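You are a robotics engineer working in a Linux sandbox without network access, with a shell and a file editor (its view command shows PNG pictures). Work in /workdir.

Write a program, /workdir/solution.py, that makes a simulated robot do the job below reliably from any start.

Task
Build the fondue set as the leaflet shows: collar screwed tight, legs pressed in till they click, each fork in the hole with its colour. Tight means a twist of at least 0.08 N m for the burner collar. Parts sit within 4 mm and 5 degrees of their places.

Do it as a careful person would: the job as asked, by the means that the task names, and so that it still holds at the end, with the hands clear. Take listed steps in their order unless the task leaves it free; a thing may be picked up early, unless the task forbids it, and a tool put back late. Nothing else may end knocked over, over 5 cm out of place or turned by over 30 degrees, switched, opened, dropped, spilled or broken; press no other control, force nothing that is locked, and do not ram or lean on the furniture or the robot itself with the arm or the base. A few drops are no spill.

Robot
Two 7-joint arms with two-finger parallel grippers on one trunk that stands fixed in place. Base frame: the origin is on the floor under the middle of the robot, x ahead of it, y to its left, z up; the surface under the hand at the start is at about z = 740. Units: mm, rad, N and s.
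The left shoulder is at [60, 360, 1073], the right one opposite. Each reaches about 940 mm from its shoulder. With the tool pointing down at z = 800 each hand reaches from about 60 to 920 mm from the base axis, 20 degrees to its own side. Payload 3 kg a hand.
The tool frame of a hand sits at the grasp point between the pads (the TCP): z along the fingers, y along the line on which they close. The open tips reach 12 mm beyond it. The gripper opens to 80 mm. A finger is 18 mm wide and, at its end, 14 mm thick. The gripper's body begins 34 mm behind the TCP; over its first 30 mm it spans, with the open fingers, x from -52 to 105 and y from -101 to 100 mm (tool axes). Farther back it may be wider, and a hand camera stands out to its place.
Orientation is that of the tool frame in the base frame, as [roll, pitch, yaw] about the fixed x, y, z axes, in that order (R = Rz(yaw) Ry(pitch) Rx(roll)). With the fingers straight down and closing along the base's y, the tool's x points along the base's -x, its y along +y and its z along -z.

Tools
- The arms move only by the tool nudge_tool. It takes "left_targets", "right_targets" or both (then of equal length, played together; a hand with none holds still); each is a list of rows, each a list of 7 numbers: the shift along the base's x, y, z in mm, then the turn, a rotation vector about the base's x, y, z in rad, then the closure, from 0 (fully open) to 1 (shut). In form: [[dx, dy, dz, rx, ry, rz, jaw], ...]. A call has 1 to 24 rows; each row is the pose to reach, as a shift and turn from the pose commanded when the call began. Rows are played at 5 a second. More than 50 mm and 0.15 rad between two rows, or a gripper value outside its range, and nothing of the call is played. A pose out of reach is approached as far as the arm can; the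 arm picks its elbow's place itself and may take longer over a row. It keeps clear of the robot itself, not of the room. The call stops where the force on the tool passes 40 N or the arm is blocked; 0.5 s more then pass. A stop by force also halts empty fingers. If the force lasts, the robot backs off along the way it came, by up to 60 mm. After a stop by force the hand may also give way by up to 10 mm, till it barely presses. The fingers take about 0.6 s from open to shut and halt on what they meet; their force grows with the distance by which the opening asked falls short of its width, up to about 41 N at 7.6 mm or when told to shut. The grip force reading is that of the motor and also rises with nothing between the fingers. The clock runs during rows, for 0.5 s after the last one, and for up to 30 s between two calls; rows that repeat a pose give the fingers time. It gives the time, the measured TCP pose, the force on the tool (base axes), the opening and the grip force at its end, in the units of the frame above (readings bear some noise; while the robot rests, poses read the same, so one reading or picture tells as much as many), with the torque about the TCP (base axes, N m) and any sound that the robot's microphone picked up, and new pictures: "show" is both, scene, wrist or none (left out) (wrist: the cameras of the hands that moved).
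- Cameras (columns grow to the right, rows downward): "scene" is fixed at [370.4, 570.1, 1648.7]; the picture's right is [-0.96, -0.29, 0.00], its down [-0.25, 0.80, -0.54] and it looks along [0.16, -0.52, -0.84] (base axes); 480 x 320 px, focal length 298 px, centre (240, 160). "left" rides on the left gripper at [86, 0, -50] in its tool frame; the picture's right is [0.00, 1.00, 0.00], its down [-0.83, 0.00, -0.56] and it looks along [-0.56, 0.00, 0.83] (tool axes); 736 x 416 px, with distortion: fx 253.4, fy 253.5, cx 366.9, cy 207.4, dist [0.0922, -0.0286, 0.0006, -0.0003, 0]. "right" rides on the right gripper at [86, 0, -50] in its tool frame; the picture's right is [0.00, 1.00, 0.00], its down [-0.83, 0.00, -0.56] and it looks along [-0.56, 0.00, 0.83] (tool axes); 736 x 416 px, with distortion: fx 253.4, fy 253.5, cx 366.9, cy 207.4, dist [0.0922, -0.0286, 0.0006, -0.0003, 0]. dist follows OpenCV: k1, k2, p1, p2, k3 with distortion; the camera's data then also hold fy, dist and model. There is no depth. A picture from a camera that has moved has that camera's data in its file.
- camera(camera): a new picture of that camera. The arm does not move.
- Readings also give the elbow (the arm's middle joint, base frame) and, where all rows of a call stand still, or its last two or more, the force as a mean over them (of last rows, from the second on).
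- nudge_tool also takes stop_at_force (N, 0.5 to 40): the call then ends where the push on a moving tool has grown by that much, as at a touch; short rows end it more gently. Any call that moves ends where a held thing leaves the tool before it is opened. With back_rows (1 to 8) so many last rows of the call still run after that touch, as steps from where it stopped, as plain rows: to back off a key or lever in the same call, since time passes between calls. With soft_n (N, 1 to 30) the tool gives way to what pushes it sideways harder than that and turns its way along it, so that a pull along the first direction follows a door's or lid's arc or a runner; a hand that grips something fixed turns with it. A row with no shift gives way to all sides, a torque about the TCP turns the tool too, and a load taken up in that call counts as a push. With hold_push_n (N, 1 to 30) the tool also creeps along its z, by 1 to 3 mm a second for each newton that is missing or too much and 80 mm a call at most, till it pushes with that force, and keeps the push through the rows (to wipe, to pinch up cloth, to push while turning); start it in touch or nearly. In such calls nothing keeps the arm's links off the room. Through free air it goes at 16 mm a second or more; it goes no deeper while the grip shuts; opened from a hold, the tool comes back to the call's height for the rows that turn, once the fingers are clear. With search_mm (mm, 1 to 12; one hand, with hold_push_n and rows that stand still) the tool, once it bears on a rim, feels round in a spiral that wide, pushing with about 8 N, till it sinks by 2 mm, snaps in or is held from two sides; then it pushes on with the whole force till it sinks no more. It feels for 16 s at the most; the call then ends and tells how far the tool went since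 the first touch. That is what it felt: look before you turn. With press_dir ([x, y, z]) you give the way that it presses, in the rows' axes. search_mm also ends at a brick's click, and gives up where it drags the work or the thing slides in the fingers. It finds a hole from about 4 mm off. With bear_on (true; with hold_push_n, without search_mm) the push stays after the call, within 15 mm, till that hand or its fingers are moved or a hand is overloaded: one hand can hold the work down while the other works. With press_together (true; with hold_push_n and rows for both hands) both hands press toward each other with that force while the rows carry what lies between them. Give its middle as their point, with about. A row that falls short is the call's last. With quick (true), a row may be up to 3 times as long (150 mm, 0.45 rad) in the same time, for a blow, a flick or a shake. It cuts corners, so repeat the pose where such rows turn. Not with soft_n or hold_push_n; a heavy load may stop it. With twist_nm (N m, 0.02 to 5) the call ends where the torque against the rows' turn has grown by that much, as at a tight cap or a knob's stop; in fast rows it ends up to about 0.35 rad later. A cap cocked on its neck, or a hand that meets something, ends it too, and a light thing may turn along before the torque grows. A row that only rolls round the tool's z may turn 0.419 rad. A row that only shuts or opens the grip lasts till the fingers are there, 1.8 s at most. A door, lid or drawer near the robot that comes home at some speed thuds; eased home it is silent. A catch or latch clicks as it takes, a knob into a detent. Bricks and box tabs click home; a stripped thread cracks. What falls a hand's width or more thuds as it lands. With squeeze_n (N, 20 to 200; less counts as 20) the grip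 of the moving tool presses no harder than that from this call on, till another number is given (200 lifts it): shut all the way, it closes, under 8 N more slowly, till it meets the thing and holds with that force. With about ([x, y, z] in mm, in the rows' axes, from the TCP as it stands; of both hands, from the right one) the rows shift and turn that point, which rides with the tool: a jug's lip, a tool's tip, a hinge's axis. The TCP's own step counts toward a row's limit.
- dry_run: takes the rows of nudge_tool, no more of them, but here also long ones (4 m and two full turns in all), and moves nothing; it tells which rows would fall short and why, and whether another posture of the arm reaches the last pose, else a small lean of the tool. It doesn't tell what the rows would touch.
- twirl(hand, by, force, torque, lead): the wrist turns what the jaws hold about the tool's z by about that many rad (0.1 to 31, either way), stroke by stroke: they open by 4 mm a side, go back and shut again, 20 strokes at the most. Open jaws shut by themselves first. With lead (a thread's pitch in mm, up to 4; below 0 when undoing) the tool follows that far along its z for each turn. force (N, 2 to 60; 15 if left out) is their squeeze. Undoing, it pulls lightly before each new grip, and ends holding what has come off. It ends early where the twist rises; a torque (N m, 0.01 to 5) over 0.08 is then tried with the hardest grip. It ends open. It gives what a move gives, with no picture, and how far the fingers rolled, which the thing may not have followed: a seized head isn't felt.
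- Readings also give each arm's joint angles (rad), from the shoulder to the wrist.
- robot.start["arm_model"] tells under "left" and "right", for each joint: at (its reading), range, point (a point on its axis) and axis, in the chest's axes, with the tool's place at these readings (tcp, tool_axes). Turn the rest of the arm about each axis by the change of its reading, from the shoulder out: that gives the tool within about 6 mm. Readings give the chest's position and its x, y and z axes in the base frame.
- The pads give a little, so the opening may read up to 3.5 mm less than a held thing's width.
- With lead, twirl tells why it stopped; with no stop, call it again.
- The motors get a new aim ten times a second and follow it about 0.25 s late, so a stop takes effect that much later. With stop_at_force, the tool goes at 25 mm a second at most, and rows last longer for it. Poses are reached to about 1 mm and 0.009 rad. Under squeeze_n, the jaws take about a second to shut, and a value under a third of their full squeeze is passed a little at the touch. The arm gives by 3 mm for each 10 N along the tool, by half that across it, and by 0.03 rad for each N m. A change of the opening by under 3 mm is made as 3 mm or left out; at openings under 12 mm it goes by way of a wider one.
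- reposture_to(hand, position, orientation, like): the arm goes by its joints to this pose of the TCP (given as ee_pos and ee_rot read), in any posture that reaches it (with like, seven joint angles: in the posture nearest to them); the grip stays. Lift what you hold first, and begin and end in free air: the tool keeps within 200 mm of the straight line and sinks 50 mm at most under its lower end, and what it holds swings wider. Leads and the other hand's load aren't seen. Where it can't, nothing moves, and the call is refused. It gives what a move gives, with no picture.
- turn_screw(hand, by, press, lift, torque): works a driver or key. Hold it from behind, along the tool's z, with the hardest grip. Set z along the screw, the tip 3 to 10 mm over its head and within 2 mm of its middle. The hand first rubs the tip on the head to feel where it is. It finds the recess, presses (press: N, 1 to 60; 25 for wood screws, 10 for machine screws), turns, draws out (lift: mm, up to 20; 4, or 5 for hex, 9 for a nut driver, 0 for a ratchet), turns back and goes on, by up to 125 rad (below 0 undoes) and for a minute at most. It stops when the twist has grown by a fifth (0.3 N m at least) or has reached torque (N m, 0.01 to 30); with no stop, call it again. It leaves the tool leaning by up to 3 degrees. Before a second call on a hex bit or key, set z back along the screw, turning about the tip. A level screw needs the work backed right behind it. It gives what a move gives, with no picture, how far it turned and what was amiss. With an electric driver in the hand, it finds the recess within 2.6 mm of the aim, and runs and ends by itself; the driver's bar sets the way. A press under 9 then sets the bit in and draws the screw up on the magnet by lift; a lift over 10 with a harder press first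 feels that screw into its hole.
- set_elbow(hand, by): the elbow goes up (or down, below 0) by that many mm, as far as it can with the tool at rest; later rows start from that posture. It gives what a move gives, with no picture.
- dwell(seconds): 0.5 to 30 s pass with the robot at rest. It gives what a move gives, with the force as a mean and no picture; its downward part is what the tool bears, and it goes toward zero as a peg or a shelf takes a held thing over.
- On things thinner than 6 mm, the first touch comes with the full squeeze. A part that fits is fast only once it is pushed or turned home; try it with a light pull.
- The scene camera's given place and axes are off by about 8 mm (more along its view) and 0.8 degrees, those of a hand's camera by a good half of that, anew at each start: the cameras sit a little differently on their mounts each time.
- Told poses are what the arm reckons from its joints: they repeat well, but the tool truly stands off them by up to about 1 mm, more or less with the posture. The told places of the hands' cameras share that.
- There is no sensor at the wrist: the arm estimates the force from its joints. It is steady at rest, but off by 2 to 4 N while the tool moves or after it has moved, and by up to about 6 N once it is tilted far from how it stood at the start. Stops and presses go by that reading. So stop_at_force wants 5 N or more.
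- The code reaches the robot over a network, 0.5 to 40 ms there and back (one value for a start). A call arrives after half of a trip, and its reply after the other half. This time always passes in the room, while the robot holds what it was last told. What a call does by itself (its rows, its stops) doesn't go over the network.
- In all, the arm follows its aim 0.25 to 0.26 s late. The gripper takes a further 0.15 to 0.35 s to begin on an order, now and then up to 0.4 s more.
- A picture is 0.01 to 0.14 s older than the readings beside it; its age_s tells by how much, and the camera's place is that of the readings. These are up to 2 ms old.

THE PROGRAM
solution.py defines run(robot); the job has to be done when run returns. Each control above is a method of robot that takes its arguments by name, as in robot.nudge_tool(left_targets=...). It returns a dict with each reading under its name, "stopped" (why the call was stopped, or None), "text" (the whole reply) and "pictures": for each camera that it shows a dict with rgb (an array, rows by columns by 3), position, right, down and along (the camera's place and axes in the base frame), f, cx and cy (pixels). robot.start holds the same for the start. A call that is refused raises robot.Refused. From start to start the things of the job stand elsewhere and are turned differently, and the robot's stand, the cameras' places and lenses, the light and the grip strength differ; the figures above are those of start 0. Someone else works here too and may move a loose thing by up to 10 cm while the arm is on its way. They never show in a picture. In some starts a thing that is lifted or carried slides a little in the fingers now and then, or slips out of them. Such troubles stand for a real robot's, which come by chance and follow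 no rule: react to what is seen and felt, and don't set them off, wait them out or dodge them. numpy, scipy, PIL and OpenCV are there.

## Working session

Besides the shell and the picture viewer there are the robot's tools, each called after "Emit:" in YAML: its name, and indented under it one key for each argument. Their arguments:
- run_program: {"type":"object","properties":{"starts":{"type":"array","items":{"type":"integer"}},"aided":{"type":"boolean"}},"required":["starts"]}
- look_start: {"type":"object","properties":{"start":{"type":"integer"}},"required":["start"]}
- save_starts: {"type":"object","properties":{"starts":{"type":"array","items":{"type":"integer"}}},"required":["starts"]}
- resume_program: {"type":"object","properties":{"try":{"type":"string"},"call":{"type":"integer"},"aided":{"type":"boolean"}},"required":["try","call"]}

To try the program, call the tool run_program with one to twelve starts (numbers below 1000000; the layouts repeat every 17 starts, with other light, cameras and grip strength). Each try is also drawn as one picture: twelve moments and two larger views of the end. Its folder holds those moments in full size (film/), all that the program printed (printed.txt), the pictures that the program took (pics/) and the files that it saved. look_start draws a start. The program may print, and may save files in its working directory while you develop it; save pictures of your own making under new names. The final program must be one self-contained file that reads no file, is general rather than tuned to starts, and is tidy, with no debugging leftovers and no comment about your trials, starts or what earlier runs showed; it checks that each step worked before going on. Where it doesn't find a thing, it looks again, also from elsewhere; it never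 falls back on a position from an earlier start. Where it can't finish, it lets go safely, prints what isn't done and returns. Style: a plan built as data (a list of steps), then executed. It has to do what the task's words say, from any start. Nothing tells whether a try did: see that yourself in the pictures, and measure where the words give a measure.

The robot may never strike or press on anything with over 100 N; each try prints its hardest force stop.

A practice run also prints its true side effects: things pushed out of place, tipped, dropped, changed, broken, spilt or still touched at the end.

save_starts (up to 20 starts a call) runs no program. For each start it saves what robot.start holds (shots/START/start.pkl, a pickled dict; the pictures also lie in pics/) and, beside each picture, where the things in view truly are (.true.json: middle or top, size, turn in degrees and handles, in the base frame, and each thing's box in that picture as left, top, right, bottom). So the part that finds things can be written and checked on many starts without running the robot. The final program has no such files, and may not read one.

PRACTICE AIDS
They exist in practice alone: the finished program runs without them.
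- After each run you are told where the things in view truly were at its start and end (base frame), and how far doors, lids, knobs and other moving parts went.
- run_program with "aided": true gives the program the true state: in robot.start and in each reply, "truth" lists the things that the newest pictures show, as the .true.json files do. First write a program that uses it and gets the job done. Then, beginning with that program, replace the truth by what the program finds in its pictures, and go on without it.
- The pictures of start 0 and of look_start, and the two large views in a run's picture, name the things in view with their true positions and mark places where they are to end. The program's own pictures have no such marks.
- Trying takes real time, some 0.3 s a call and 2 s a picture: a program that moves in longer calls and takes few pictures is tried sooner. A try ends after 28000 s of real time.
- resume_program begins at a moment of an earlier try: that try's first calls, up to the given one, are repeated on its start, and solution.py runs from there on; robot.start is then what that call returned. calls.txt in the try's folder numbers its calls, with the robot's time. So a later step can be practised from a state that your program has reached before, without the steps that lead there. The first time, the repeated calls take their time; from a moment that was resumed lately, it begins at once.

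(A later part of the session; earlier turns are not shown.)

```bash
cd /workdir; cat src/55_fallen.py src/30_arm.py
```

```text
# ------------------------------------------------------------------------------------- fallen things

def height_map(scene, thing, corner, shape, gap):
    """How high the things reach on which this one may land, on a grid; it may get under the ring, unless it is the pot."""
    points = np.concatenate([other.cloud for other in scene.others(thing, *scene.built(RING, POT) * (thing.kind is not POT))])
    cells = np.rint((points[:, :2] - corner) / gap).astype(int)
    inside = ((cells >= 0) & (cells < shape)).all(1)
    heights = np.full(shape, scene.level, np.float32)
    np.maximum.at(heights, tuple(cells[inside].T), points[inside, 2])
    return cv2.morphologyEx(heights, cv2.MORPH_CLOSE, np.ones((3, 3), np.uint8))


def ground_under(scene, thing, points):
    corner, gap = points[:, :2].min(0) - 9, 3.0
    cells = np.rint((points[:, :2] - corner) / gap).astype(int)
    return height_map(scene, thing, corner, cells.max(0) + 4, gap)[tuple(cells.T)]


def let_sink(scene, thing):
    """Takes a fallen thing to lie on what was right under it, till it is found."""
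    thing.pose = raised(thing.pose, min((ground_under(scene, thing, thing.cloud) - thing.cloud[:, 2]).max(), 0))


def attitudes(kind, step, steepest):
    """Poses of a part with its centre at the origin, about a step apart, that do not stand that centre too high."""
    quarter = int(np.pi / 2 / step) + 1
    pitches = np.arange(-2 * quarter * kind.folds, 2 * quarter + 1) * np.pi / 2 / quarter
    pitched = turn(Y, pitches[np.abs(pitches) < steepest]) @ shift(*-kind.skin.mean(0))
    heights = -apply(pitched, kind.skin)[..., 2].min(-1)
    for pose in pitched[heights < heights.min() + 35]:
        count = int(4 * quarter * (kind.folds or np.sin(lean(pose)))) + 1
        yield from turn(Z, np.arange(count) * 2 * np.pi / count) @ pose


def landings(scene, thing, kind, low, high, gap):
    """Stacks of poses in which a thing could have come to rest within a rectangle: borne on all sides of its centre."""
    border, size = int(1.5 * kind.radius / gap) + 2, ((high - low) / gap).astype(int) + 1
    heights = height_map(scene, thing, low - border * gap, size + 2 * border, gap)
    for attitude in attitudes(kind, gap / kind.radius, 0.6 if thing.kind in (RING, POT, RAIL) else 4):
        skin = apply(attitude, kind.skin).astype(np.float32)
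        skin = skin[np.argsort(skin[:, 2])]
        under = skin[np.unique(np.floor(skin[:, :2] / max(gap, kind.radius / 8)) @ (1, 1000), return_index=True)[1]]
        sectors = np.where(length(under[:, :2]) < 0.15 * kind.radius, 8, np.arctan2(under[:, 1], under[:, 0]) // (np.pi / 4) % 8).astype(int)
        bearing = np.zeros((9, *size), np.float32)
        for (i, j), z, sector in zip(np.rint(under[:, :2] / gap).astype(int) + border, under[:, 2], sectors):
            np.maximum(bearing[sector], heights[i:i + size[0], j:j + size[1]] - z, out=bearing[sector])
        top = bearing.max(0)
        borne = bearing > top - 0.55 * gap
        steady = borne[8] | np.all([borne[np.arange(k, k + 4) % 8].any(0) for k in range(8)], 0)
        yield (shift(*(low + gap * np.argwhere(steady)).T, top[steady]) @ attitude).astype(np.float32)


def evidence(views, edges, poses):
    """How much speaks for each pose: edges that are borne out count for it, the others against."""
    return sum((support - 0.25) * share for support, share in (view.edge_support(edges, poses) for view in views)) / len(views)


def sift(views, kind, poses, count):
    """The likeliest of many poses, judged by ever more of the edges."""
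    for (colour, points), view in product(kind.swatches if kind is not RAIL else (), views):
        poses = poses[view.colour_at(colour, apply(poses, points[:2])).mean(-1) > 0.45]
    merits, order = np.zeros(len(poses)), np.random.default_rng(0).permutation(len(kind.edges))
    for view, rows in zip(views * 3, np.split(order, np.cumsum([6, 6, 12, 24, 48]))):
        if len(poses) > count and len(rows):
            merits = merits + len(rows) * evidence([view], kind.edges[rows], poses)
            best = np.argsort(-merits)[:max(count, len(poses) // 3)]
            poses, merits = poses[best], merits[best]
    return poses[:count]


def likely_landings(scene, thing, kind, views, low, high):
    """The likeliest poses of a fallen thing that looks like this kind. Of a round part, the core is searched for first."""
    core, spins = kind, turn(Z, [0])
    if thing.kind not in (RAIL, *RODS):
        width = kind.skin[:, 1].max() + 1
        core = Kind(kind.name, kind.skin[length(kind.skin[:, :2]) < width], [kind.edges[length(kind.edges[:, :2]) < width]], folds=0)
        spins = turn(Z, np.arange(0, 2 * np.pi, 3.5 / kind.radius) if kind.folds else [0])
        if thing.kind in TUMBLED:
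            spins = np.r_[spins, shift(z=2 * core.middle[2]) @ turn(X, np.pi) @ spins]
    landed = np.concatenate([sift(views, core, stack, 10) for stack in landings(scene, thing, core, low, high, 3 + core.radius / 100)])
    landed = landed[best_apart(core, landed, evidence(views, core.edges, landed), 14)]
    return [pose @ spins[np.argmax(evidence(views, kind.edges, pose @ spins))] for pose in landed]


def search_fallen(scene, thing, views, point, reach):
    """The evidence for the best pose of a thing that may lie in any way near a point, or in one of its places, and that pose."""
    low, high = np.maximum(point[:2] - reach, scene.low), np.minimum(point[:2] + reach, scene.high)
    scene.expose(views, thing)
    for view in views:
        if thing.kind is LEG:
            view.silhouette("soot")
        for other in scene.others(thing):
            if other.kind.outlines and (thing.kind is not LEG or "black" in dict(other.kind.swatches)):
                view.blank_out(other.kind.edges, other.pose)
    places = list(thing.places)
    if thing.kind not in RODS:
        places += [pose for _, pose in search(views, thing.kind, raised(thing.kind.rest, scene.level), low, high, 2)]
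    known, found = cKDTree(np.concatenate([other.cloud for other in scene.others(thing, scene.board)])), [(0, None)]
    for kind in FALLEN.get(thing.kind, [thing.kind]):
        for pose in places + (likely_landings(scene, thing, kind, views, low, high) if thing is not scene.board else []):
            guess = Guess(kind, pose, np.repeat((2.5, 2.5 / kind.radius), 3))
            home_in(views, guess, 3, 250)
            adjust(views, [guess], (2, 1.2))
            if np.mean(known.query(apply(guess.best, kind.skin))[0] < 3) < 0.3:
                tint = np.mean([[view.colour_at(colour, apply(guess.best, points)).mean() for colour, points in kind.swatches] for view in views])
                found.append((evidence(views, kind.edges, guess.best) * tint * (1.3 if lean(guess.best) < 0.1 else 1), guess.best))
    return max(found, key=lambda each: each[0])


def read_dots(views, pose):
    """The rail's pose, turned so that its coloured dots and its holes are where the views show them, or else out of sight."""
    poses, dots, holes = pose @ RAIL_TURNS, RAIL.outlines[1], np.concatenate(RAIL.outlines[2:5])
    merits = 2 * evidence(views, dots, poses) + evidence(views, holes, poses) + evidence(views, holes, poses @ RAIL_TURNS[2])
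    for view in views:
        faces = (poses[:, :3, 2] * unit(spot(view.camera) - apply(pose, [RAIL.middle]))).sum(1) > 0.2
        merits += faces * np.mean([view.colour_at(colour, apply(poses, points)).mean(1) - 0.6 for colour, points in RAIL.swatches], 0)
    return poses[np.argmax(merits)]


def bed(kind, pose):
    """A level frame under the middle of the thick part of a lying rod, with x along it, and the rod's pose if it lay flat on that."""
    middle = kind.skin[length(kind.skin[:, :2]) > 5].mean(0)
    frame_ = shift(*apply(pose, [middle])[0] - ROD_RADIUS * Z) @ turn(Z, np.arctan2(pose[1, 2], pose[0, 2]))
    return frame_, raised(frame_, ROD_RADIUS) @ turn(Y, np.pi / 2) @ shift(*-middle)


def spine(kind, pose):
    return apply(pose, spread_over(0 * Z, kind.skin[:, 2].max() * Z, 4))


def settled(scene, thing, pose):
    """A measured pose, made exact where it is nearly that of a part that stands on the table or of a rod that lies flat."""
    kind = thing.kind
    if kind in RODS and abs(pose[2, 2]) < 0.15:
        frame_, flat = bed(kind, pose)
        ground = ground_under(scene, thing, np.r_[[spot(frame_)], spine(kind, pose)])
        if ground[0] > ground.max() - 2 and abs(ground[0] - spot(frame_)[2]) < 6:
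            return raised(flat, ground[0] - spot(frame_)[2])
    clearance = apply(pose, kind.skin)[:, 2].min() - scene.level
    if abs(clearance) < 5 and lean(pose) < 0.06:
        return shift(*spot(pose)[:2], scene.level) @ turn(Z, heading(pose)) @ kind.rest
    return raised(pose, -clearance) if clearance < 3 else pose


def find_again(scene, thing):
    """Searches around the place where a thing was, then all over the table; what turns up gets a second look."""
    def view_of(point, distances):
        with suppress(Refusal):
            views.append(look_at(scene, nearest_arm(scene, point), point, views[-1:], distances, 1.2))

    last = np.r_[thing.centre[:2], thing.cloud[:, 2].min() + 20]
    grid = [np.r_[x, y, scene.level + 20] for x in scene.low[0] + np.array([130, 390]) for y in np.arange(scene.low[1] + 130, scene.high[1], 260)]
    views = []
    for point in [last, last, *sorted(grid, key=lambda each: length(each - last))]:
        del views[0 if point is not last else 2:]
        for _ in range(2):
            view_of(point, (290, 340, 400))
        weight, pose = search_fallen(scene, thing, views, point, 160) if len(views) > 1 else (0, None)
        if weight > 0.06:
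            middle = apply(pose, [thing.kind.middle])[0]
            view_of(middle, (200, 260, 330))
            weight, pose = search_fallen(scene, thing, views, middle, 30)
        if weight > 0.1:
            if thing.kind is RAIL:
                pose = read_dots(views, pose)
            elif thing.kind is LEG and pose[:3, 2] @ thing.pose[:3, 2] < 0:     # its ends are told apart only when it is gripped
                pose = pose @ END_FOR_END
            thing.pose, thing.lost = settled(scene, thing, pose), False
            if thing.kind in RODS:
                track(scene, thing, views, 2)
            return scene.place_board(scene.board.pose)
    raise Hopeless(f"the {thing.kind.name} cannot be found")


def fingertip_presses(side):
    """Ways to press the tips of the shut fingers on a rod in its bed; for rolling it to one side they had best reach far back."""
    return [grip for x, y in product((0, -30, 30), (0, 3, -3, 5, -5, 7, -7))
            for grip in grips([shift(x, y)], 2 * ROD_RADIUS, -LEAST_SPARE, LEAST_SPARE, np.arange(8) * np.pi / 4, (0,),
                              abs(x) / 60 + 0.3 * (side * y if side else abs(y) / 2))]


def plan_drag(scene, rod_):
    """How to roll or slide a lying leg or fork, under the fingertips, toward where it can be gripped: (Hold, stroke), or None."""
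    frame_, rooms = bed(rod_.kind, rod_.pose)[0], [Room(scene, arm, scene.others(rod_), False) for arm in scene.arms]
    for distance, way in product((12, 25, 45, 70, 100, 140), (Y, -Y, X, -X)):
        offset = rotate(frame_, way)
        swept = spine(rod_.kind, rod_.pose) + spread_over(0, distance + 6, 3)[:, None, None] * offset
        ground = ground_under(scene, rod_, swept.reshape(-1, 3)).reshape(swept.shape[:2])
        if np.ptp(ground, axis=0).max() > 4 or swept[-1, :, 0].min() < scene.low[0] + 20:
            continue
        if best_of(map(cheapest, stances(scene, rod_, shift(*distance * offset) @ rod_.pose, RESCUE_GRIPS[rod_.kind]))):
            stroke, presses = offset * (min(2 * distance, 34) if way[1] else distance + 6), fingertip_presses(way[1])
            marks = shift(*np.outer((0, 0.5, 1), stroke).T) @ frame_
            if hold := best_of(cheapest(*(Stance(room, replace(rod_.kind, folds=1), mark, presses) for mark in marks)) for room in rooms):
                return hold, stroke
    return None


# ---------------------------------------------------------------------------------------------- arms

FULL_OPENING, SHUT = 80.0, 1.2
TRUNK_FRONT = 200.0
GIVE = 0.5          # of the arm under a push, in mm for each N
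FINGER = np.concatenate([box_skin((-9, 0, -6), (9, 14, 12), 3.6), box_skin((-10, 2, -34), (10, 14, -10), 5)])
FINGER[:, 1] *= 1 + (12 - FINGER[:, 2]) / 58
PALM = np.concatenate([
    box_skin((-21, -101, -107), (21, 101, -34), 7), box_skin((-22, -95, -140), (22, 95, -107), 12),
    box_skin((-52, -16, -80), (-21, 16, -36), 6), box_skin((73, -15, -78), (107, 15, -48), 6),
    np.concatenate([box_skin((x, -5, -112 + x / 2), (x + 10, 5, -96 + x / 2)) for x in range(21, 72, 10)])])
# Balls that stand for an arm: a joint, how far back from it along the link, how far inward along its axis, the radius.
LINK_BALLS = np.array([
    (6, 50, 0, 47), (6, 100, 0, 48), (6, 145, 0, 48), (5, 0, -15, 54),
    (5, 0, 0, 56), (5, 0, 45, 56), (5, 0, 82, 53), (5, 60, 70, 52), (5, 120, 60, 52), (5, 180, 35, 58), (5, 240, 5, 60), (5, 300, 0, 60),
    (3, 0, -55, 60), (3, 0, 0, 60), (3, 0, 55, 60), (2, 20, 0, 62), (2, 110, 0, 62), (2, 200, 0, 62)])
LINK_RADII = LINK_BALLS[:, 3].astype(float)
BALL = unit(box_skin((-1, -1, -1), (1, 1, 1), 0.25))


def hand_skin(opening):
    finger = FINGER + (0, opening / 2, 0)
    return np.r_[finger, finger * (1, -1, 1), PALM]


class Arm:
    """One arm: its readings, its kinematics and the calls that move it."""

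    def __init__(self, robot, name, readings):
        self.robot, self.name, self.readings = robot, name, readings
        model = robot.start["arm_model"][name]
        chest = shift(*robot.start["chest position"])
        chest[:3, :3] = np.transpose(robot.start["chest axes"])
        self.points, self.axes = apply(chest, model["point"]), unit(rotate(chest, model["axis"]))
        self.zero, (self.low, self.high) = np.array(model["at"], float), np.transpose(model["range"])
        self.tool_at_zero = chest @ shift(*model["tcp"])
        self.tool_at_zero[:3, :3] = Rotation.from_matrix(chest[:3, :3] @ np.transpose(model["tool_axes"])).as_matrix()
        self.outward = np.sign(self.axes[6] @ self.tool_at_zero[:3, 2])      # the way in which the roll axes point
        self.shoulder = self.points[0]
        self.side = np.sign(self.shoulder[1])
        picture = robot.start["pictures"][name]
        camera = shift(*picture["position"])
        camera[:3, :3] = Rotation.from_matrix(np.transpose([picture[key] for key in ("right", "down", "along")])).as_matrix()
        self.mount = inverse(self.pose) @ camera
        self.jaw = 0.0
        self.held = None                    # the thing in the hand
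        self.grip = self.first_grip = None  # the tool's pose in that thing's frame, now and when it was taken
        self.span, self.sounds = 0.0, ""    # the opening with which it was gripped, and what has been heard since

    def reading(self, key):
        return np.array(self.readings[f"{self.name}_{key}"], float)

    @property
    def pose(self):
        pose = shift(*self.reading("ee_pos"))
        pose[:3, :3] = Rotation.from_euler("xyz", self.reading("ee_rot")).as_matrix()
        return pose

    @property
    def joints(self):
        return self.reading("joint angles")

    @property
    def opening(self):
        return float(self.reading("opening"))

    @property
    def slide(self):
        return length(spot(self.grip) - spot(self.first_grip))

    @property
    def blind(self):
        """It takes the other hand's camera to see how the held thing lies in the fingers."""
        return self.held.kind.awkward or self.held.kind is LEG and abs(self.grip[2, 2]) < 0.85

    def chain(self, joints):
        """For a stack of postures: a point on each joint's axis, the axes, and the tool's pose."""
        motion, points, axes = np.eye(4), [], []
        for point, axis, angles in zip(self.points, self.axes, (joints - self.zero).T):
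            motion = motion @ shift(*point) @ turn(axis, angles) @ shift(*-point)
            points.append(apply(motion, [point])[:, 0])
            axes.append(rotate(motion, [axis])[:, 0])
        return np.stack(points, 1), np.stack(axes, 1), motion @ self.tool_at_zero

    def links(self, joints):
        """Centres of the balls (LINK_RADII) that stand for the arm behind the gripper."""
        points, axes, _ = self.chain(joints)
        joint, back, inward, _ = LINK_BALLS.T
        return points[:, joint] - self.outward * back[:, None] * axes[:, joint - joint % 2] - self.side * inward[:, None] * axes[:, joint]

    def skin(self):
        balls = self.links(self.joints[None])[0, :, None] + LINK_RADII[:, None, None] * BALL
        return np.r_[apply(self.pose, hand_skin(self.opening)), balls.reshape(-1, 3)]

    def track(self, poses, joints, rounds=10):
        """Postures near the given ones for a stack of tool poses, and their leeway to the joints' limits (< 0: out of reach)."""
        low, high = np.maximum(self.low, [-9, -9, -9, 0.5, -9, -9, -9]), self.high
        for k in range(rounds):
            points, axes, tool = self.chain(joints)
            miss = np.c_[(spot(poses) - spot(tool)) / 300, turn_between(tool, poses)][..., None]
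            jacobian = np.concatenate([np.cross(axes, spot(tool)[:, None] - points) / 300, axes], -1).swapaxes(1, 2)
            ease = 0.5 * (np.exp((low - joints) / 0.3) - np.exp((joints - high) / 0.3)) - joints * (0, 0, 0.25, 0, 0.02, 0, 0)
            ease = (np.clip(ease, -0.3, 0.3) * (k < rounds - 4))[..., None]
            gram = jacobian @ jacobian.swapaxes(1, 2) + 1e-3 * np.eye(6)
            step = (ease + jacobian.swapaxes(1, 2) @ np.linalg.solve(gram, miss - jacobian @ ease))[..., 0]
            joints = np.clip(joints + step / np.maximum(1, length(step) / 0.6)[:, None], low - 0.3, high + 0.3)
        return joints, np.where(length(miss[..., 0]) < 0.01, np.minimum(joints - low, high - joints).min(1), -1)

    def solve(self, poses):
        """The easiest posture for each of a stack of tool poses, and its leeway."""
        away = spot(poses) - 150 * poses[:, :3, 2] - self.shoulder
        best, leeway = np.zeros((len(poses), 7)), np.full(len(poses), -2.0)
        for roll in (0.0, 1.5, -1.5):
            todo = np.flatnonzero((leeway < 0.3) & (length(away) < 825) & ((roll == 0) | (poses[:, 2, 2] > -0.9)))
            if not len(todo):
                continue
            joints = np.tile([0.0, 0.2, 0.0, 1.9, roll, 0.9, (self.low[6] + self.high[6]) / 2], (len(todo), 1))
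            joints[:, 0] = np.arctan2(away[todo, 1], away[todo, 0]) * self.outward
            joints[:, 6] += heading(inverse(self.chain(joints)[2]) @ poses[todo]) * self.outward
            joints, found = self.track(poses[todo], joints, 20)
            better = found > leeway[todo] + 0.1
            best[todo[better]], leeway[todo[better]] = joints[better], found[better]
        return best, leeway

    def finds_held_at(self, pose):
        self.held.pose, self.grip = pose, inverse(pose) @ self.pose

    def rows(self, poses, jaw=None):
        start = self.pose
        closure = np.full(len(poses), self.jaw if jaw is None else jaw)
        return np.c_[spot(poses) - spot(start), turn_between(start, poses), closure].tolist()

    def call(self, control, **arguments):
        try:
            reply = getattr(self.robot, control)(**arguments)
        except self.robot.Refused as refusal:
            raise Refusal(f"the {self.name} arm declined: {refusal}") from refusal
        self.readings.update(reply)
        self.sounds += str(reply.get("heard", ""))
        if self.held:
            self.held.pose = self.pose @ inverse(self.grip)
            if "left the tool" in reply["text"]:
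                self.stay(5)        # the fingers may catch it again
            if self.jaw == 1 and self.opening < max(self.span - 4, SHUT):
                self.held.lost, self.held = True, None
                raise Trouble("it slipped out of the fingers")
        if "leant on" in reply["text"]:
            raise Trouble(f"the {self.name} arm touched something")
        return reply

    def play(self, poses, **options):
        """Moves through the poses, one row each unless that is too long; returns the reply of the last call made."""
        poses = np.concatenate([glide(start, end, 46, eased=False) for start, end in zip([self.pose, *poses], poses)])
        for some in np.array_split(poses, -(-len(poses) // 21)):
            reply = self.call("nudge_tool", **{f"{self.name}_targets": self.rows(some)}, **options)
            if reply["stopped"] or length(spot(self.pose) - spot(some[-1])) > 15:
                break
        return reply

    def is_at(self, pose, mm, rad):
        return length(spot(self.pose) - spot(pose)) < mm and length(turn_between(self.pose, pose)) < rad

    def reaches(self, poses, mm, rad):
        """Moves through free air; tells whether the hand has come that close to the last pose."""
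        stopped = self.play(poses)["stopped"]
        if stopped:
            raise Trouble(f"the {self.name} arm was stopped: {stopped}")
        return self.is_at(poses[-1], mm, rad)

    def move(self, goal, pace=25.0):
        """Moves along a straight line and makes sure that the hand has arrived."""
        if not any(self.reaches(np.r_[glide(self.pose, goal, pace), [goal]], mm, rad) for mm, rad in ((2.5, 0.025), (6, 0.05))):
            raise Trouble(f"the {self.name} arm fell short")

    def feel(self, goal, force=8.0, pace=4.0):
        """Moves slowly toward the goal; tells whether something was met."""
        return bool(self.play(glide(self.pose, goal, pace, eased=False), stop_at_force=force)["stopped"])

    def stay(self, rows, **options):
        return self.call("nudge_tool", **{f"{self.name}_targets": [[0, 0, 0, 0, 0, 0, self.jaw]] * rows}, **options)

    def ease_off(self):
        """Takes back a downward push."""
        for _ in range(3):
            push = self.reading("ft_force")[2]
            if push > 4:
                self.play(raised(self.pose, GIVE * push * np.array([0.5, 1, 1])))

    def set_opening(self, opening, **options):
        self.jaw = float(np.clip(1 - opening / FULL_OPENING, 0, 1))
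        return self.stay(3, **options)

    def take_posture(self, joints):
        """Moves the elbow while the tool stays about where it is; the arm may decline."""
        with suppress(Refusal):
            self.call("reposture_to", hand=self.name, position=self.reading("ee_pos").tolist(),
                      orientation=self.reading("ee_rot").tolist(), like=joints.tolist())


def paced(distance, angle, pace, eased=True):
    """Shares of a way, one for each row, such that no row is longer than pace."""
    count = int(np.ceil(max(distance / pace, angle / (0.003 * max(pace, 20)), 1e-3))) + 2 * eased
    middles = np.arange(count) + 0.5
    steps = np.minimum(1, np.minimum(middles, count - middles) / 2) if eased else np.ones(count)
    return np.cumsum(steps) / steps.sum()


def glide(start, goal, pace, eased=True):
    """Rows along the straight line between two poses."""
    offset, rotation = spot(goal) - spot(start), turn_between(start, goal)
    shares = paced(length(offset), length(rotation), pace, eased)
    return shift(*(spot(start) + shares[:, None] * offset).T) @ turn(rotation, shares) @ shift(*-spot(start)) @ start
```

```bash
cd /workdir; cat src/10_parts.py; cat dev/replay.py dev/hook.py dev/t86.py; tail -25 runs/048_start207/log.txt
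```

```text
# --------------------------------------------------------------------------------------------- parts

WIRE = 2


def edge_rows(points, tangents, facing, limb, tone):
    """Edge points: place, direction, the way the face looks, a rod's radius, and which side is brighter.

    Seen from the camera, tone +1 means brighter on the right of the direction (outside a circle or rod),
    0 means either way, and WIRE stands for a rod so thin that it shows as a line.
    """
    count = len(points)
    return np.c_[points, np.broadcast_to(tangents, (count, 3)), np.broadcast_to(facing, (count, 3)),
                 np.full(count, float(limb)), np.full(count, float(tone))]


def circle(radius, z, x=0.0, y=0.0, tone=0, half=0, count=0):
    """A level circle seen from above, or only its near (half=1) or far (half=-1) half."""
    radial = hoop(1, 0, count or int(np.clip(radius * 1.5, 8, 48)))
    return edge_rows(radial * radius + (x, y, z), np.cross(Z, radial), half * radial if half else Z, 0, tone)


def line(start, end, tone=0, facing=Z, limb=0.0, gap=5.0):
    marks = spread_over(np.array(start, float), end, gap)
    return edge_rows((marks[1:] + marks[:-1]) / 2, unit(marks[-1] - marks[0]), facing, limb, tone)


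def rod(start, end, radius, tone=0, gap=5.0):
    """The two outlines of a cylinder, wherever they lie for the camera."""
    return np.r_[line(start, end, tone, 0, radius, gap), line(end, start, tone, 0, radius, gap)]


def post(radius, low, high, x=0.0, y=0.0, tone=0, gap=5.0):
    return rod((x, y, low), (x, y, high), radius, tone, gap)


def frame(x0, x1, y0, y1, z, tone=0, gap=8.0):
    corners = [(x0, y0, z), (x1, y0, z), (x1, y1, z), (x0, y1, z)]
    return np.concatenate([line(a, b, tone, gap=gap) for a, b in zip(corners, corners[1:] + corners[:1])])


def flanks(x, y, low, high, count=8):
    """The upright and lower edges of the four sides of a block."""
    corners, up = np.array([(-x, -y, low), (x, -y, low), (x, y, low), (-x, y, low)]), (high - low) * Z
    return np.concatenate([line(p, q, facing=unit(np.cross(b - a, Z)), gap=np.clip(length(q - p) / count, 5, 10))
                           for a, b in zip(corners, np.roll(corners, -1, 0)) for p, q in ((a, b), (a, a + up), (b, b + up))])


def placed(pose, edges):
    return np.c_[apply(pose, edges[:, :3]), rotate(pose, edges[:, 3:6]), rotate(pose, edges[:, 6:9]), edges[:, 9:]]


@dataclass(eq=False)
class Kind:
    """What a part looks like and how much room it takes, in its own frame."""
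    name: str
    skin: np.ndarray
    outlines: list = ()
    swatches: list = ()             # (colour, points); a part without a hub is searched for by the first point
    rest: np.ndarray = field(default_factory=shift)     # its pose when it is laid out on a top at z = 0
    folds: int = 1                  # it looks the same so many times in a turn; 0 if it is round
    swing: float = np.pi            # how far it may be turned either way
    hub: int = 0                    # so many of its first outlines are round about z; it is searched for by those
    awkward: bool = False           # however it is held, that hand's camera sees little of it

    @cached_property
    def edges(self):
        return np.concatenate(self.outlines).astype(np.float32)

    @cached_property
    def middle(self):
        return (self.skin.min(0) + self.skin.max(0)) / 2

    @cached_property
    def radius(self):
        return length(self.skin - self.middle).max()


TABLE_LEVEL = 740.0
BOARD_TOP = 25.5
RECESS_DEPTH = 12.0
SOCKETS = [(x, y) for x in (45.3, -45.3) for y in (45.3, -45.3)]
BOWL_RECESSES = [(x, -135.0) for x in (66.0, 0.0, -66.0)]
PINS = [(-58, 10.5), (-58, -10.5), (-88, 145), (88, 145)]
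RAIL_HOLES = dict(zip(("red", "yellow", "green", "blue", "white", "purple"), np.arange(-65.0, 66, 26)))
LYING = turn(Y, -np.pi / 2)

BOARD = Kind(
    "board",
    np.concatenate([box_skin((-105, -175, -BOARD_TOP), (105, 175, 0))]
                   + [lathe_skin((3, 0), (3, 16)) + (x, y, 0) for x, y in PINS]),
    [circle(27.2, 0, tone=1), frame(-105, 105, -175, 175, 0, gap=10), flanks(105, 175, -22.2, 0),
     np.concatenate([circle(25.2, 0, x, y, tone=1) for x, y in BOWL_RECESSES]),
     np.concatenate([circle(7.85, 0, x, y, tone=1) for x, y in SOCKETS]),
     np.concatenate([circle(4.0, 0, x, y, tone=1) for x, y in SOCKETS])],
    [("wood", [(x, y, 0) for y in (-165, 165, 0) for x in (-92, 92)]),
     ("table", [(x, y, -BOARD_TOP) for x, y in ((0, 205), (0, -205), (140, 100), (140, -100), (-130, 100), (-130, -100))])],
    shift(z=BOARD_TOP), hub=1)

BURNER = Kind(
    "burner bowl",
    np.concatenate([lathe_skin((0, 0), (26.4, 0), (26.4, 26)), box_skin((-62, -6, 13), (-26, 6, 16)),
                    box_skin((-85, -6.5, 13), (-62, 6.5, 26))]),
    [circle(26.3, 25.9), circle(23.4, 26, tone=1), post(26.3, 4, 24),
     line((-60, -6, 15.7), (-29, -6, 15.7), gap=4), line((-29, 6, 15.7), (-60, 6, 15.7), gap=4),
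     rod((-83, 0, 20), (-64, 0, 20), 6.9, tone=1, gap=3)],
    [("black", [(-73, 0, 24), (-79, 0, 24), (-67, 0, 24)]), ("light", [(-73, 22, 10), (-73, -22, 10), (-104, 0, 10)])], hub=2)

CUP = Kind(
    "fuel cup", lathe_skin((0, 0), (22, 0), (22, 33), (0, 33)),
    [circle(22, 33), circle(20.2, 33, tone=1), post(22, 4, 31)],
    [("blue", np.r_[[(0, 0, 33)], hoop(15, 33, 6)])], folds=0)

COLLAR = Kind(
    "burner collar", lathe_skin((30, 0), (30, 25), (12.5, 25)),
    [circle(29.3, 24.9), circle(12.8, 25, tone=1), post(29.7, 3, 12), post(29.4, 20, 24, gap=2),
     np.concatenate([circle(2.3, 25, x, y, tone=1)[::2] for x, y, _ in hoop(20.7, 0, 12)])],
    [("dim", [(0, 0, 25)]), ("light", hoop(16, 25, 4))], folds=12)

SNUFFER = Kind(
    "snuffer", lathe_skin((0, 0), (11, 0), (11, 6), (17.4, 6), (17.4, 9), (8.2, 9), (8.2, 26), (0, 26)),
    [circle(17.4, 8.9), circle(16.9, 5.9, half=1), post(8, 10, 23, tone=1, gap=2.5), circle(7.2, 8.9, tone=1, half=1),
     circle(7.8, 25.4, tone=1, half=-1)],
    [("black", np.r_[[(0, 0, 22)], hoop(4, 24, 3)]), ("light", hoop(28, 5, 6))], folds=0)

LEG = Kind(
    "stand leg", lathe_skin((0, 0), (3, 0), (3, 10), (6.2, 10), (6.2, 95), (3, 95), (3, 107), (0, 107)),
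    [post(6.2, 12, 93, tone=1), circle(6.0, 10, tone=1, half=1, count=18), circle(6.2, 95, tone=1, half=-1, count=18), post(3, 97, 106, gap=2)],
    [("black", [(0, 0, z) for z in (52, 20, 36, 68, 84)])], folds=0)
END_FOR_END = shift(z=105) @ turn(X, np.pi)

RING = Kind(
    "pot ring",
    np.concatenate([lathe_skin((45, 0), (76, 0), (76, 9), (45, 9), (45, 0))]
                   + [apply(turn(Z, k * np.pi / 2), box_skin((58, -6, 9), (66, 6, 17))) for k in range(4)]),
    [circle(75.7, 9, tone=1, half=-1), circle(75.6, 0, tone=1, half=1), circle(45.4, 8.7, tone=-1, half=1), circle(45, 0.8, tone=-1, half=-1),
     np.concatenate([circle(3.6, 9, x, y, tone=1) for x, y in SOCKETS])],
    [("black", hoop(60, 9, 8)), ("light", np.r_[hoop(25, 0, 3), hoop(95, 0, 4)])], folds=4, hub=4)

POT = Kind(
    "cheese pot",
    np.concatenate([lathe_skin((0, 0), (54, 0), (67, 25), (72, 71.5)),
                    apply(shift(72, 0, 55) @ turn(Y, 1.41), lathe_skin((10, 0), (10, 80), (0, 80)))]),
    [circle(71.8, 70.9, half=-1), circle(68.6, 71.4, tone=-1), post(70.9, 56, 68, gap=3), rod((84, 0, 57), (147, 0, 67.4), 10.4, tone=1, gap=4)],
    [("black", [(x, 0, 43 + x / 6) for x in (115, 95, 138)]), ("light", np.r_[[(115, 26, 60), (115, -26, 60)], hoop(40, 70, 5)])],
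    hub=2, awkward=True)

BOWL = Kind(
    "pickle bowl", lathe_skin((0, 0), (24, 0), (24, 12), (28, 24), (28, 42)),
    [circle(27.7, 41.3, half=-1), circle(24.9, 42, tone=1), circle(23.7, 0.7, half=1), post(27.4, 24, 40, gap=3), post(23.8, 2, 11, gap=3)],
    [("beige", np.r_[[(0, 0, 42)], hoop(14, 42, 5)])], folds=0)

RAIL = Kind(
    "fork rail", box_skin((-100, -22, 0), (100, 22, 45)),
    [frame(-100, 100, -22, 22, 45),
     np.concatenate([circle(6.0, 45, x, y) for x in RAIL_HOLES.values() for y in (-13.5, 13.5)]),
     np.concatenate([circle(3.8, 45, x, tone=1) for x in RAIL_HOLES.values()]),
     circle(3.3, 45, -88, tone=1), circle(5.3, 45, 88, tone=1), flanks(100, 22, 0, 45)],
    [(colour, [(x, -13.5, 45), (x, 13.5, 45)]) for colour, x in RAIL_HOLES.items()])
# The ways in which the rail can be turned and still fill the same room; the first four roll it over.
RAIL_TURNS = shift(*RAIL.middle) @ turn(Z, np.repeat((0, np.pi), 4)) @ turn(X, np.arange(8) * np.pi / 2) @ shift(*-RAIL.middle)


def fork(colour):
    swatches = [(colour, [(0, 0, z) for z in (200, 191, 209)]), ("black", [(0, 0, z) for z in (152, 128, 178)])]
    return Kind(
        colour + " fork", lathe_skin((3.5, 0), (3.5, 25), (1.5, 30), (1.5, 120), (6.5, 122), (6.5, 215), (0, 215)),
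        [post(6.0, 128, 183, tone=1), post(6.15, 187, 213), circle(6.2, 185.1, half=1, count=14), circle(5.4, 214.6, half=-1, count=16),
         line((0, 0, 24), (0, 0, 116), WIRE, 0, gap=3.5), *(line((0, y, 2), (0, y, 18), WIRE, 0) for y in (-2.5, 2.5))],
        swatches[::-1] if colour == "white" else swatches, shift(z=20) @ LYING, folds=0, awkward=True)


FORKS = {colour: fork(colour) for colour in RAIL_HOLES}

RODS, ROD_RADIUS = (LEG, *FORKS.values()), 6.2


def tumbled(kind, foot, *rims):
    """A round part as it looks from the side and from below, where its foot and its rims, each (radius, z), show."""
    edges = kind.edges.copy()
    edges[(edges[:, :2] * edges[:, 6:8]).sum(1) < 0, 6:9] = Z
    sole = circle(*foot)
    sole[:, 6:9] = -Z
    return replace(kind, outlines=[edges, sole, *(circle(*rim, half=1) for rim in rims)], swatches=[("any", [kind.middle])], hub=0)


TUMBLED = {BURNER: tumbled(BURNER, (26.3, 0), (26.3, 0), (26.3, 26)), CUP: tumbled(CUP, (22, 0), (22, 0), (22, 33)),
           COLLAR: tumbled(COLLAR, (29.7, 0), (29.7, 0), (29.3, 25)), SNUFFER: tumbled(SNUFFER, (11, 0), (11, 0)),
           BOWL: tumbled(BOWL, (23.7, 0), (27.7, 41.3)),
           RAIL: replace(RAIL, outlines=[placed(roll, RAIL.outlines[0]) for roll in RAIL_TURNS[:4]], swatches=[("any", [RAIL.middle])])}
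# The looks by which a fallen part is searched for. A leg is told from shadows by its colour alone; its ends differ only in their pegs.
FALLEN = {**{kind: [looks] for kind, looks in TUMBLED.items()}, RAIL: [RAIL, TUMBLED[RAIL]],
          LEG: [replace(LEG, outlines=LEG.outlines[:3], swatches=[("soot", LEG.swatches[0][1])])]}

LEAFLET = Kind(
    "leaflet", box_skin((0, -216, -3), (306, 216, 0), gap=7),
    [frame(0, 306, -216, 216, 0, gap=14), frame(13, 72, -178, -80, 0, tone=1, gap=6)],
    [("wood", [(x, y, 0) for x in (20, 64) for y in (-105, -150)]), ("white", [(42, y, 0) for y in (-195, -62, 100)])],
    turn(Y, -np.pi / 3), swing=0.4)

BLOCK_HOLES = [shift(x, 0, 7) for x in (-54, -18, 18, 54)]
LEG_BLOCK = Kind("leg block", box_skin((-72, -22, 0), (72, 22, 17)))
FULL_BLOCK = Kind(
    "block of legs", LEG_BLOCK.skin,
    [frame(-72, 72, -22, 22, 17)] + [placed(hole, LEG.edges) for hole in BLOCK_HOLES],
    [("black", [(x, 0, z) for z in (80, 35) for x in (-18, 54, -54, 18)]), ("wood", [(x, y, 17) for x in (-36, 36) for y in (-15, 15)])],
    folds=2)

FORK_IN_RACK = shift(141, 0, 20) @ LYING
FORK_RACK = Kind("fork rack", np.concatenate([box_skin((-42, -105, 0), (88, 105, 6))]
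                                             + [box_skin((x, -105, 6), (x + 10, 105, 21)) for x in (-42, 78)]))
from lib import *
import json
KINDS = {k.name: k for k in list(globals().values()) + list(FORKS.values()) if isinstance(k, Kind)}
class Fake:
    class Refused(Exception): pass
    def __init__(s, n=0): s.start = pickle.load(open(f'/workdir/shots/{n}/start.pkl', 'rb'))
class Run:
    def __init__(s, name):
        s.dir = sorted(glob.glob(f'/workdir/runs/{name}*'))[0]; s.log = pickle.load(open(s.dir + '/log.pkl', 'rb')); s.fits = s.log['fits']
        cams = [int(l.split()[0]) for l in open(s.dir + '/calls.txt') if l.split()[-1] == 'camera']
        pics = sorted((f for f in glob.glob(s.dir + '/pics/*.png') if not os.path.basename(f).startswith('000')), key=lambda f: int(os.path.basename(f).split('_')[0]))
        s.pics = dict(zip(cams[::-1], pics[::-1]))
    def scene(s, st):
        sc = Scene(Fake()); sc.level, sc.floor, sc.low, sc.high = st['level'], st['floor'], st['low'], st['high']
        sc.things = [Thing(KINDS[k], p, q) for k, p, q in st['things']]; sc.board = sc.things[0]
        for a, (m, j, h, g, l) in zip(sc.arms, st['arms']): a.mount, a.jaw, a.held, a.grip, a.span, a.first_grip = m, j, None if h is None else sc.things[h], g, l, g
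        return sc
    def view(s, sc, i):
        f = s.pics[i['n']]; P = json.load(open(f[:-3] + 'json'))
        P['rgb'] = cv2.imread(f)[..., ::-1]; sc.arms[0].readings.update(i['arms'])
        skin = np.concatenate([a.skin() for a in sc.arms])
        return View(P, i['tool'], i['mount'], i['hand'], skin[length(skin - spot(i['tool'] @ i['mount'])) > 45])
    def load(s, n, kind=None, which=0):
        f = [f for f in s.fits if f['n'] == n and (kind is None or kind in f['kind'])][which]; sc = s.scene(f['state']); V = [s.view(sc, i) for i in f['views']]
        things = [sc.things[k] for k in f['things']]; sc.expose(V, *things)
        return f, sc, V, KINDS.get(f['kind']) or Kind('base', np.zeros((1, 3)), [f['edges']]), things
def pic_view(R, n, mounts=None):
    f = R.pics[n]; P = json.load(open(f[:-3] + 'json')); P['rgb'] = cv2.imread(f)[..., ::-1]; hand = 'left' if 'left' in f else 'right'
    sc = Scene(Fake()); arm = sc.arms[hand == 'right']
    cam = shift(*P['position']); cam[:3, :3] = Rotation.from_matrix(np.transpose([P[k] for k in ('right', 'down', 'along')])).as_matrix()
    tool = cam @ inverse(arm.mount); v = View(P, tool, mounts[hand] if mounts else arm.mount, hand, apply(tool, hand_skin(80)[length(hand_skin(80) - spot(arm.mount)) > 45])); v.hide_behind(np.zeros((0, 3)), 10); v.n = n; v.age = P['age_s']
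    return v
if __name__ == '__main__':
    R = Run(sys.argv[1]); ims = []; size = int(os.environ.get('S', 420))
    for a in sys.argv[2:]:
        n, *k = a.split(':'); f, sc, V, kind, th = R.load(int(n), k[0] if k else None, -1)
        for v in V if os.environ.get('ALL') else V[-1:]: ims.append(overlay(v, [(kind, f['best'])], size, pad=int(os.environ.get('PAD', 15)), full=bool(os.environ.get('FULL'))))
    montage('a', ims, min(len(ims), int(os.environ.get('C', 3))))


# ---- dev hooks
import pickle, time, re, os, traceback
np.set_printoptions(precision=2, suppress=True, linewidth=220)
KINDS = {k.name: k for k in list(globals().values()) + list(FORKS.values()) if isinstance(k, Kind)}
LOG = dict(n=0, fits=[], states={}, t=0, truth={}); _T0 = time.time()
_logf = open('log.txt', 'w'); _print = print
def say(*a): _print(f'[{LOG["n"]}]', *a, file=_logf, flush=True)
def print(*a): say('!!', *a)
class Proxy:
    def __init__(s, r): s.r = r; s.start = r.start; s.Refused = r.Refused
    def __getattr__(s, name):
        def call(**k):
            LOG['n'] += 1
            try: rep = getattr(s.r, name)(**k)
            except s.r.Refused as e: say('REFUSED', name, e); raise
            LOG['t'] = rep.get('t', LOG['t'])
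            for t in rep.get('truth') or []: LOG['truth'].setdefault(t['name'], []).append((LOG['n'], t))
            if name != 'camera':
                h = k.get('hand') or ('left' if 'left_targets' in k else 'right')
                extra = [l for l in rep['text'].split('\n') if not re.match(r'(t:|left_|right_|chest|stops so far|\w+ joints allow)', l) and l.strip()]
                opts = {a: b for a, b in k.items() if not a.endswith('targets') and a not in ('hand', 'position', 'orientation', 'like')}
                if extra or rep['stopped'] or set(opts) - {'stop_at_force', 'squeeze_n'} or name not in ('nudge_tool', 'reposture_to'):
                    say(' ', name if name != 'nudge_tool' else '', h[0], opts, np.array(rep[h + '_ee_pos']), 'F', np.array(rep[h + '_ft_force']), 'op', rep[h + '_opening'], '|', re.sub(r'; the commanded pose now.*?got|\(\w+ hand\): the force on the tool changed by as much as was asked', '', ' / '.join(extra))[:400])
            if name != 'camera':
                LOG.setdefault('reads', {})[LOG['n']] = {a: b for a, b in rep.items() if a.startswith(('left_', 'right_'))}
            return rep
        return call
def _state(sc): return dict(level=sc.level, floor=sc.floor, low=sc.low, high=sc.high, things=[(t.kind.name, t.pose, t.seat) for t in sc.things], lost=[t.lost for t in sc.things],
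    arms=[(a.mount, a.jaw, sc.things.index(a.held) if a.held in sc.things else None, a.grip, a.span) for a in sc.arms])
def _restore(sc, st):
    sc.level, sc.floor, sc.low, sc.high = st['level'], st['floor'], st['low'], st['high']
    sc.things = [Thing(KINDS[k], p, s) for k, p, s in st['things']]; sc.board = sc.things[0]
    for t, l in zip(sc.things, st.get('lost', ())): t.lost = l
    sc.set_seat(sc.board, np.eye(4))
    for a, (m, j, h, g, l) in zip(sc.arms, st['arms']): a.mount, a.jaw, a.held, a.grip, a.span, a.first_grip = m, j, None if h is None else sc.things[h], g, l, g
_look = Scene.look
def _l(sc, arm):
    v = _look(sc, arm); v.info = dict(n=LOG['n'], hand=arm.name, tool=v.tool, mount=v.mount, arms=[dict(a.readings, pictures=None, text=None, truth=None) for a in sc.arms[:1]][0]); return v
Scene.look = _l
_fit = Scene.fit
def _f(sc, views, g, *things):
    m = _fit(sc, views, g, *things).merit
    say(f'    fit {g.kind.name} x{len(views)} {-1 if m is None else m:.2f} d', g.change[:3], np.degrees(g.change[3:]).round(1))
    LOG['fits'].append(dict(n=LOG['n'], kind=g.kind.name, edges=g.kind.edges if g.kind is not KINDS.get(g.kind.name) else None, pose=g.pose, best=g.best, slack=g.slack, frame=g.frame, m=m, views=[v.info for v in views], state=_state(sc), things=[sc.things.index(t) for t in things if t in sc.things]))
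    return g
Scene.fit = _f
def _wrap(name, before=None, after=None):
    f = globals()[name]
    def g(*a, **k):
        if before: before(*a, **k)
        r = f(*a, **k)
        if after: after(r, *a, **k)
        return r
    globals()[name] = g
def _dump(): pickle.dump(LOG, open('log.pkl', 'wb'))
FITTINGS = [f for st in PLAN if st.action is build_in for f in st.fittings]
def _step(sc, th, f):
    i = next(i for i, g in enumerate(FITTINGS) if g.kind is f.kind and np.allclose(g.seat, f.seat))
    if i not in LOG['states']: LOG['states'][i] = (LOG['n'], _state(sc)); say(f'=== {i} {f.kind.name} t={LOG["t"]:.0f} real={time.time() - _T0:.0f}'); _dump()
_put = put_in; _wrap('put_in', _step)
_wrap('plan_rescue', lambda sc, th, *a: say('  rescue', th.kind.name))
def _regain(sc, keep_hold): LOG['states'][f'r{LOG["n"]}'] = (LOG['n'], _state(sc)); _dump()
_wrap('regain', _regain)
def _tr(th, p=None):
    p = th.centre if p is None else p; c = [(n, t) for k, v in LOG['truth'].items() if all(w in k for w in th.kind.name.split()) for n, t in v[-12:] if n > LOG['n'] - 3]
    return min(((round(float(length(p - t['centre'])), 1), t['centre'], t['tilt']) for n, t in c), default=None)
_wrap('find_again', None, lambda r, sc, th: say('  found again', th.kind.name, th.centre.round(1), 'lean %.0f' % np.degrees(lean(th.pose)), 'board', apply(inverse(sc.board.pose), [th.centre])[0].round(), _tr(th)))
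def _sf(r, sc, th, views, point, reach):
    LOG.setdefault('searches', []).append(dict(n=LOG['n'], state=_state(sc), thing=sc.things.index(th), places=list(th.places), views=[v.info for v in views], point=point, reach=reach, result=r)); _dump()
    m = None if r[1] is None else apply(r[1], [th.kind.middle])[0]
    say('    fallen', th.kind.name, len(views), reach, '%.2f' % r[0], *(() if m is None else (m.round(), int(np.degrees(lean(r[1]))), _tr(th, m))))
_wrap('search_fallen', None, _sf)
_wrap('set_down', lambda sc, arm, g: say('  set down at', apply(g, [arm.held.kind.middle])[0].round()))
_wrap('take_hold', lambda sc, th, h: say('  pick', h.arm.name, th.centre.round(), 'cost %.1f' % h.cost, 'grip', spot(h.grip.pose).round(), 'z', h.grip.pose[:3, 2], 'q', h.posture),
      lambda r, sc, th, h: say('  picked: op', h.arm.opening, 'F', h.arm.reading('ft_force'), 'M', h.arm.reading('moment')))
_wrap('insert', lambda sc, arm, st: say('  insert'), lambda r, sc, arm, st: say('  inserted at', spot(inverse(sc.board.pose @ r) @ arm.held.pose), 'F', arm.reading('ft_force')))
_G = {}
_wrap('gauge_grip', lambda sc, arm, v: _G.update(g=arm.grip), lambda r, sc, arm, v: (lambda d: (length(spot(d)) > 2.5 or length(turn_between(np.eye(4), d)) > 0.04) and say('  GRIP changed', spot(d), np.degrees(turn_between(np.eye(4), d)), 'op', arm.opening))(inverse(arm.grip) @ _G['g']))
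_wrap('search', None, lambda r, v, k, *a: LOG['states'] or say('    search', k.name, len(v), [round(float(m), 2) for m, _ in r]))
_wrap('find', None, lambda r, sc, views, kind, count: say('  found', kind.name, len(views), [apply(p, [kind.middle])[0].round(1).tolist() for p in r]))
_wrap('calibrate', None, lambda r, *a: say('  calibrated %.2f' % r[0], spot(r[1]), np.degrees(heading(r[1])), [spot(m) for m in r[2].values()]))
def _load(robot, run, i):
    import glob
    L = pickle.load(open(sorted(glob.glob(f'/workdir/runs/{run}*'))[0] + '/log.pkl', 'rb')); n, st = L['states'][i]
    robot.start = LOG['start'] = L.get('start') or pickle.load(open('/workdir/shots/0/start.pkl', 'rb'))
    LOG['n'] = n; sc = Scene(robot); _restore(sc, st); sc.arms[0].readings.update(robot.dwell(seconds=0.5)); return sc
def tr(robot, arm, *names):
    r = robot.camera(camera=arm.name)
    return [(t['name'][-6:], t['centre'], t['yaw'], t['tilt']) for t in r.get('truth', []) if any(n in t['name'] for n in names)]
_run = run
def run(robot):
    LOG['start'] = {k: v for k, v in robot.start.items() if k != 'pictures'}; LOG['start']['pictures'] = {h: {k: v for k, v in p.items() if k != 'rgb'} for h, p in robot.start.get('pictures', {}).items()}
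    try: (globals().get('dev_run') or _run)(Proxy(robot))
    except BaseException: e = '\n'.join(l for l in traceback.format_exc().split('\n') if not re.match(r'\s*[~^]+$', l))[-600:]; say(e); _print(e[-300:])
    finally: import resource; say(f'END rss={resource.getrusage(0).ru_maxrss >> 10} t={LOG["t"]:.0f} real={time.time() - _T0:.0f}'); _dump()
_wrap('drag', lambda sc, th, h, s: say('  drag', th.kind.name, th.centre.round(1), h.arm.name, 'stroke', s.round(), 'in rod frame', rotate(inverse(h.pose), s).round(), 'press', spot(h.grip.pose), 'yaw %.0f' % np.degrees(heading(h.grip.pose @ DOWN))))
from replay import *
print(len(RESCUE_GRIPS[RAIL]), len(GRIPS[RAIL]))
for name in ('044_start124', '044_start126', '044_start127', '044_start128', '044_start129'):
  for k in (1, 2):
    R = Run(name); sc = R.scene(R.log['states'][13][1]); th = sc.loose(RAIL)[0]
    th.pose = th.pose @ RAIL_TURNS[k]
    for step in range(3):
        if not th.toppled: break
        t0 = time.time(); p = plan_rescue(sc, th)
        print(name, k, th.centre.round(), p and (p[0].arm.name, spot(p[0].grip.pose).round(), p[0].grip.pose[:3, 2], round(p[0].cost, 1), spot(p[1]).round(), p[1][2, :3]), round(time.time() - t0), flush=True)
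        if not p: break
        th.pose = p[1]
[425]     fit purple fork x1 0.61 d [-0.11  1.24  0.38] [ 0.  -0.1  0.5]
[427]     fit pickle bowl x1 0.76 d [ 0.23 -0.02 -0.14] [-0.  0. -0.]
[427]     fit pickle bowl x2 0.76 d [-0.03  0.04 -0.04] [ 0. -0.  0.]
[429]     fit pickle bowl x1 0.73 d [-1.62 -1.2   1.17] [ 0.2 -0.3  0.2]
[429]     fit pickle bowl x2 0.73 d [0.15 0.18 0.4 ] [ 0.2 -0.3  0. ]
[432]   picked: op 55.0 F [-1.  -0.1  0.9] M [-0.03 -0.16 -0.03]
[434]     fit pickle bowl x1 0.64 d [ 0.01  0.17 -0.06] [ 0.  -0.1 -0. ]
[434]     fit pickle bowl x1 0.73 d [-0.55  0.22  0.91] [ 0.   1.3 -0.2]
[434]     fit red fork x1 0.58 d [-0.06  0.64  0.29] [-0.  -0.1  0.3]
[434]     fit green fork x1 0.61 d [0.   0.06 0.01] [ 0.  -0.   0.1]
[434]     fit blue fork x1 0.53 d [ 0.02 -0.28 -0.18] [-0.   0.  -0.1]
[434]     fit white fork x1 0.61 d [-0.05  0.48  0.18] [ 0.   0.  -0.1]
[434]     fit purple fork x1 0.55 d [ 0.07 -1.02 -0.56] [-0.   0.2 -0.5]
[434]   insert
[435]    r {} [799.7  38.  966.7] F [-0.9  0.  -0.7] op 0.0 | heard: thud / stopped in row 8 (right hand): the held thing left the tool; the commanded pose is now the measured one
[436] !! Mishap with the pickle bowl: it slipped out of the fingers.
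[451]     fallen pickle bowl 2 160 0.12 [841. -48. 763.] 176 None
[463]     fallen pickle bowl 3 30 0.13 [841. -49. 762.] 177 None
[463]   found again pickle bowl [841.  -48.9 763.1] lean 178 board [178. 150.  -4.] None
[463]   rescue pickle bowl
[463] !! Mishap with the pickle bowl: no hand can take it.
[463]   rescue pickle bowl
[463] !! Mishap with the pickle bowl: no hand can take it.
[463] !! Stopped, because no hand can take it. Not done: set the pickle bowls into the board; set the fork rail on its pins; stand each fork in the hole of its colour; look the set over
[468] END rss=396 t=914 real=1351
```

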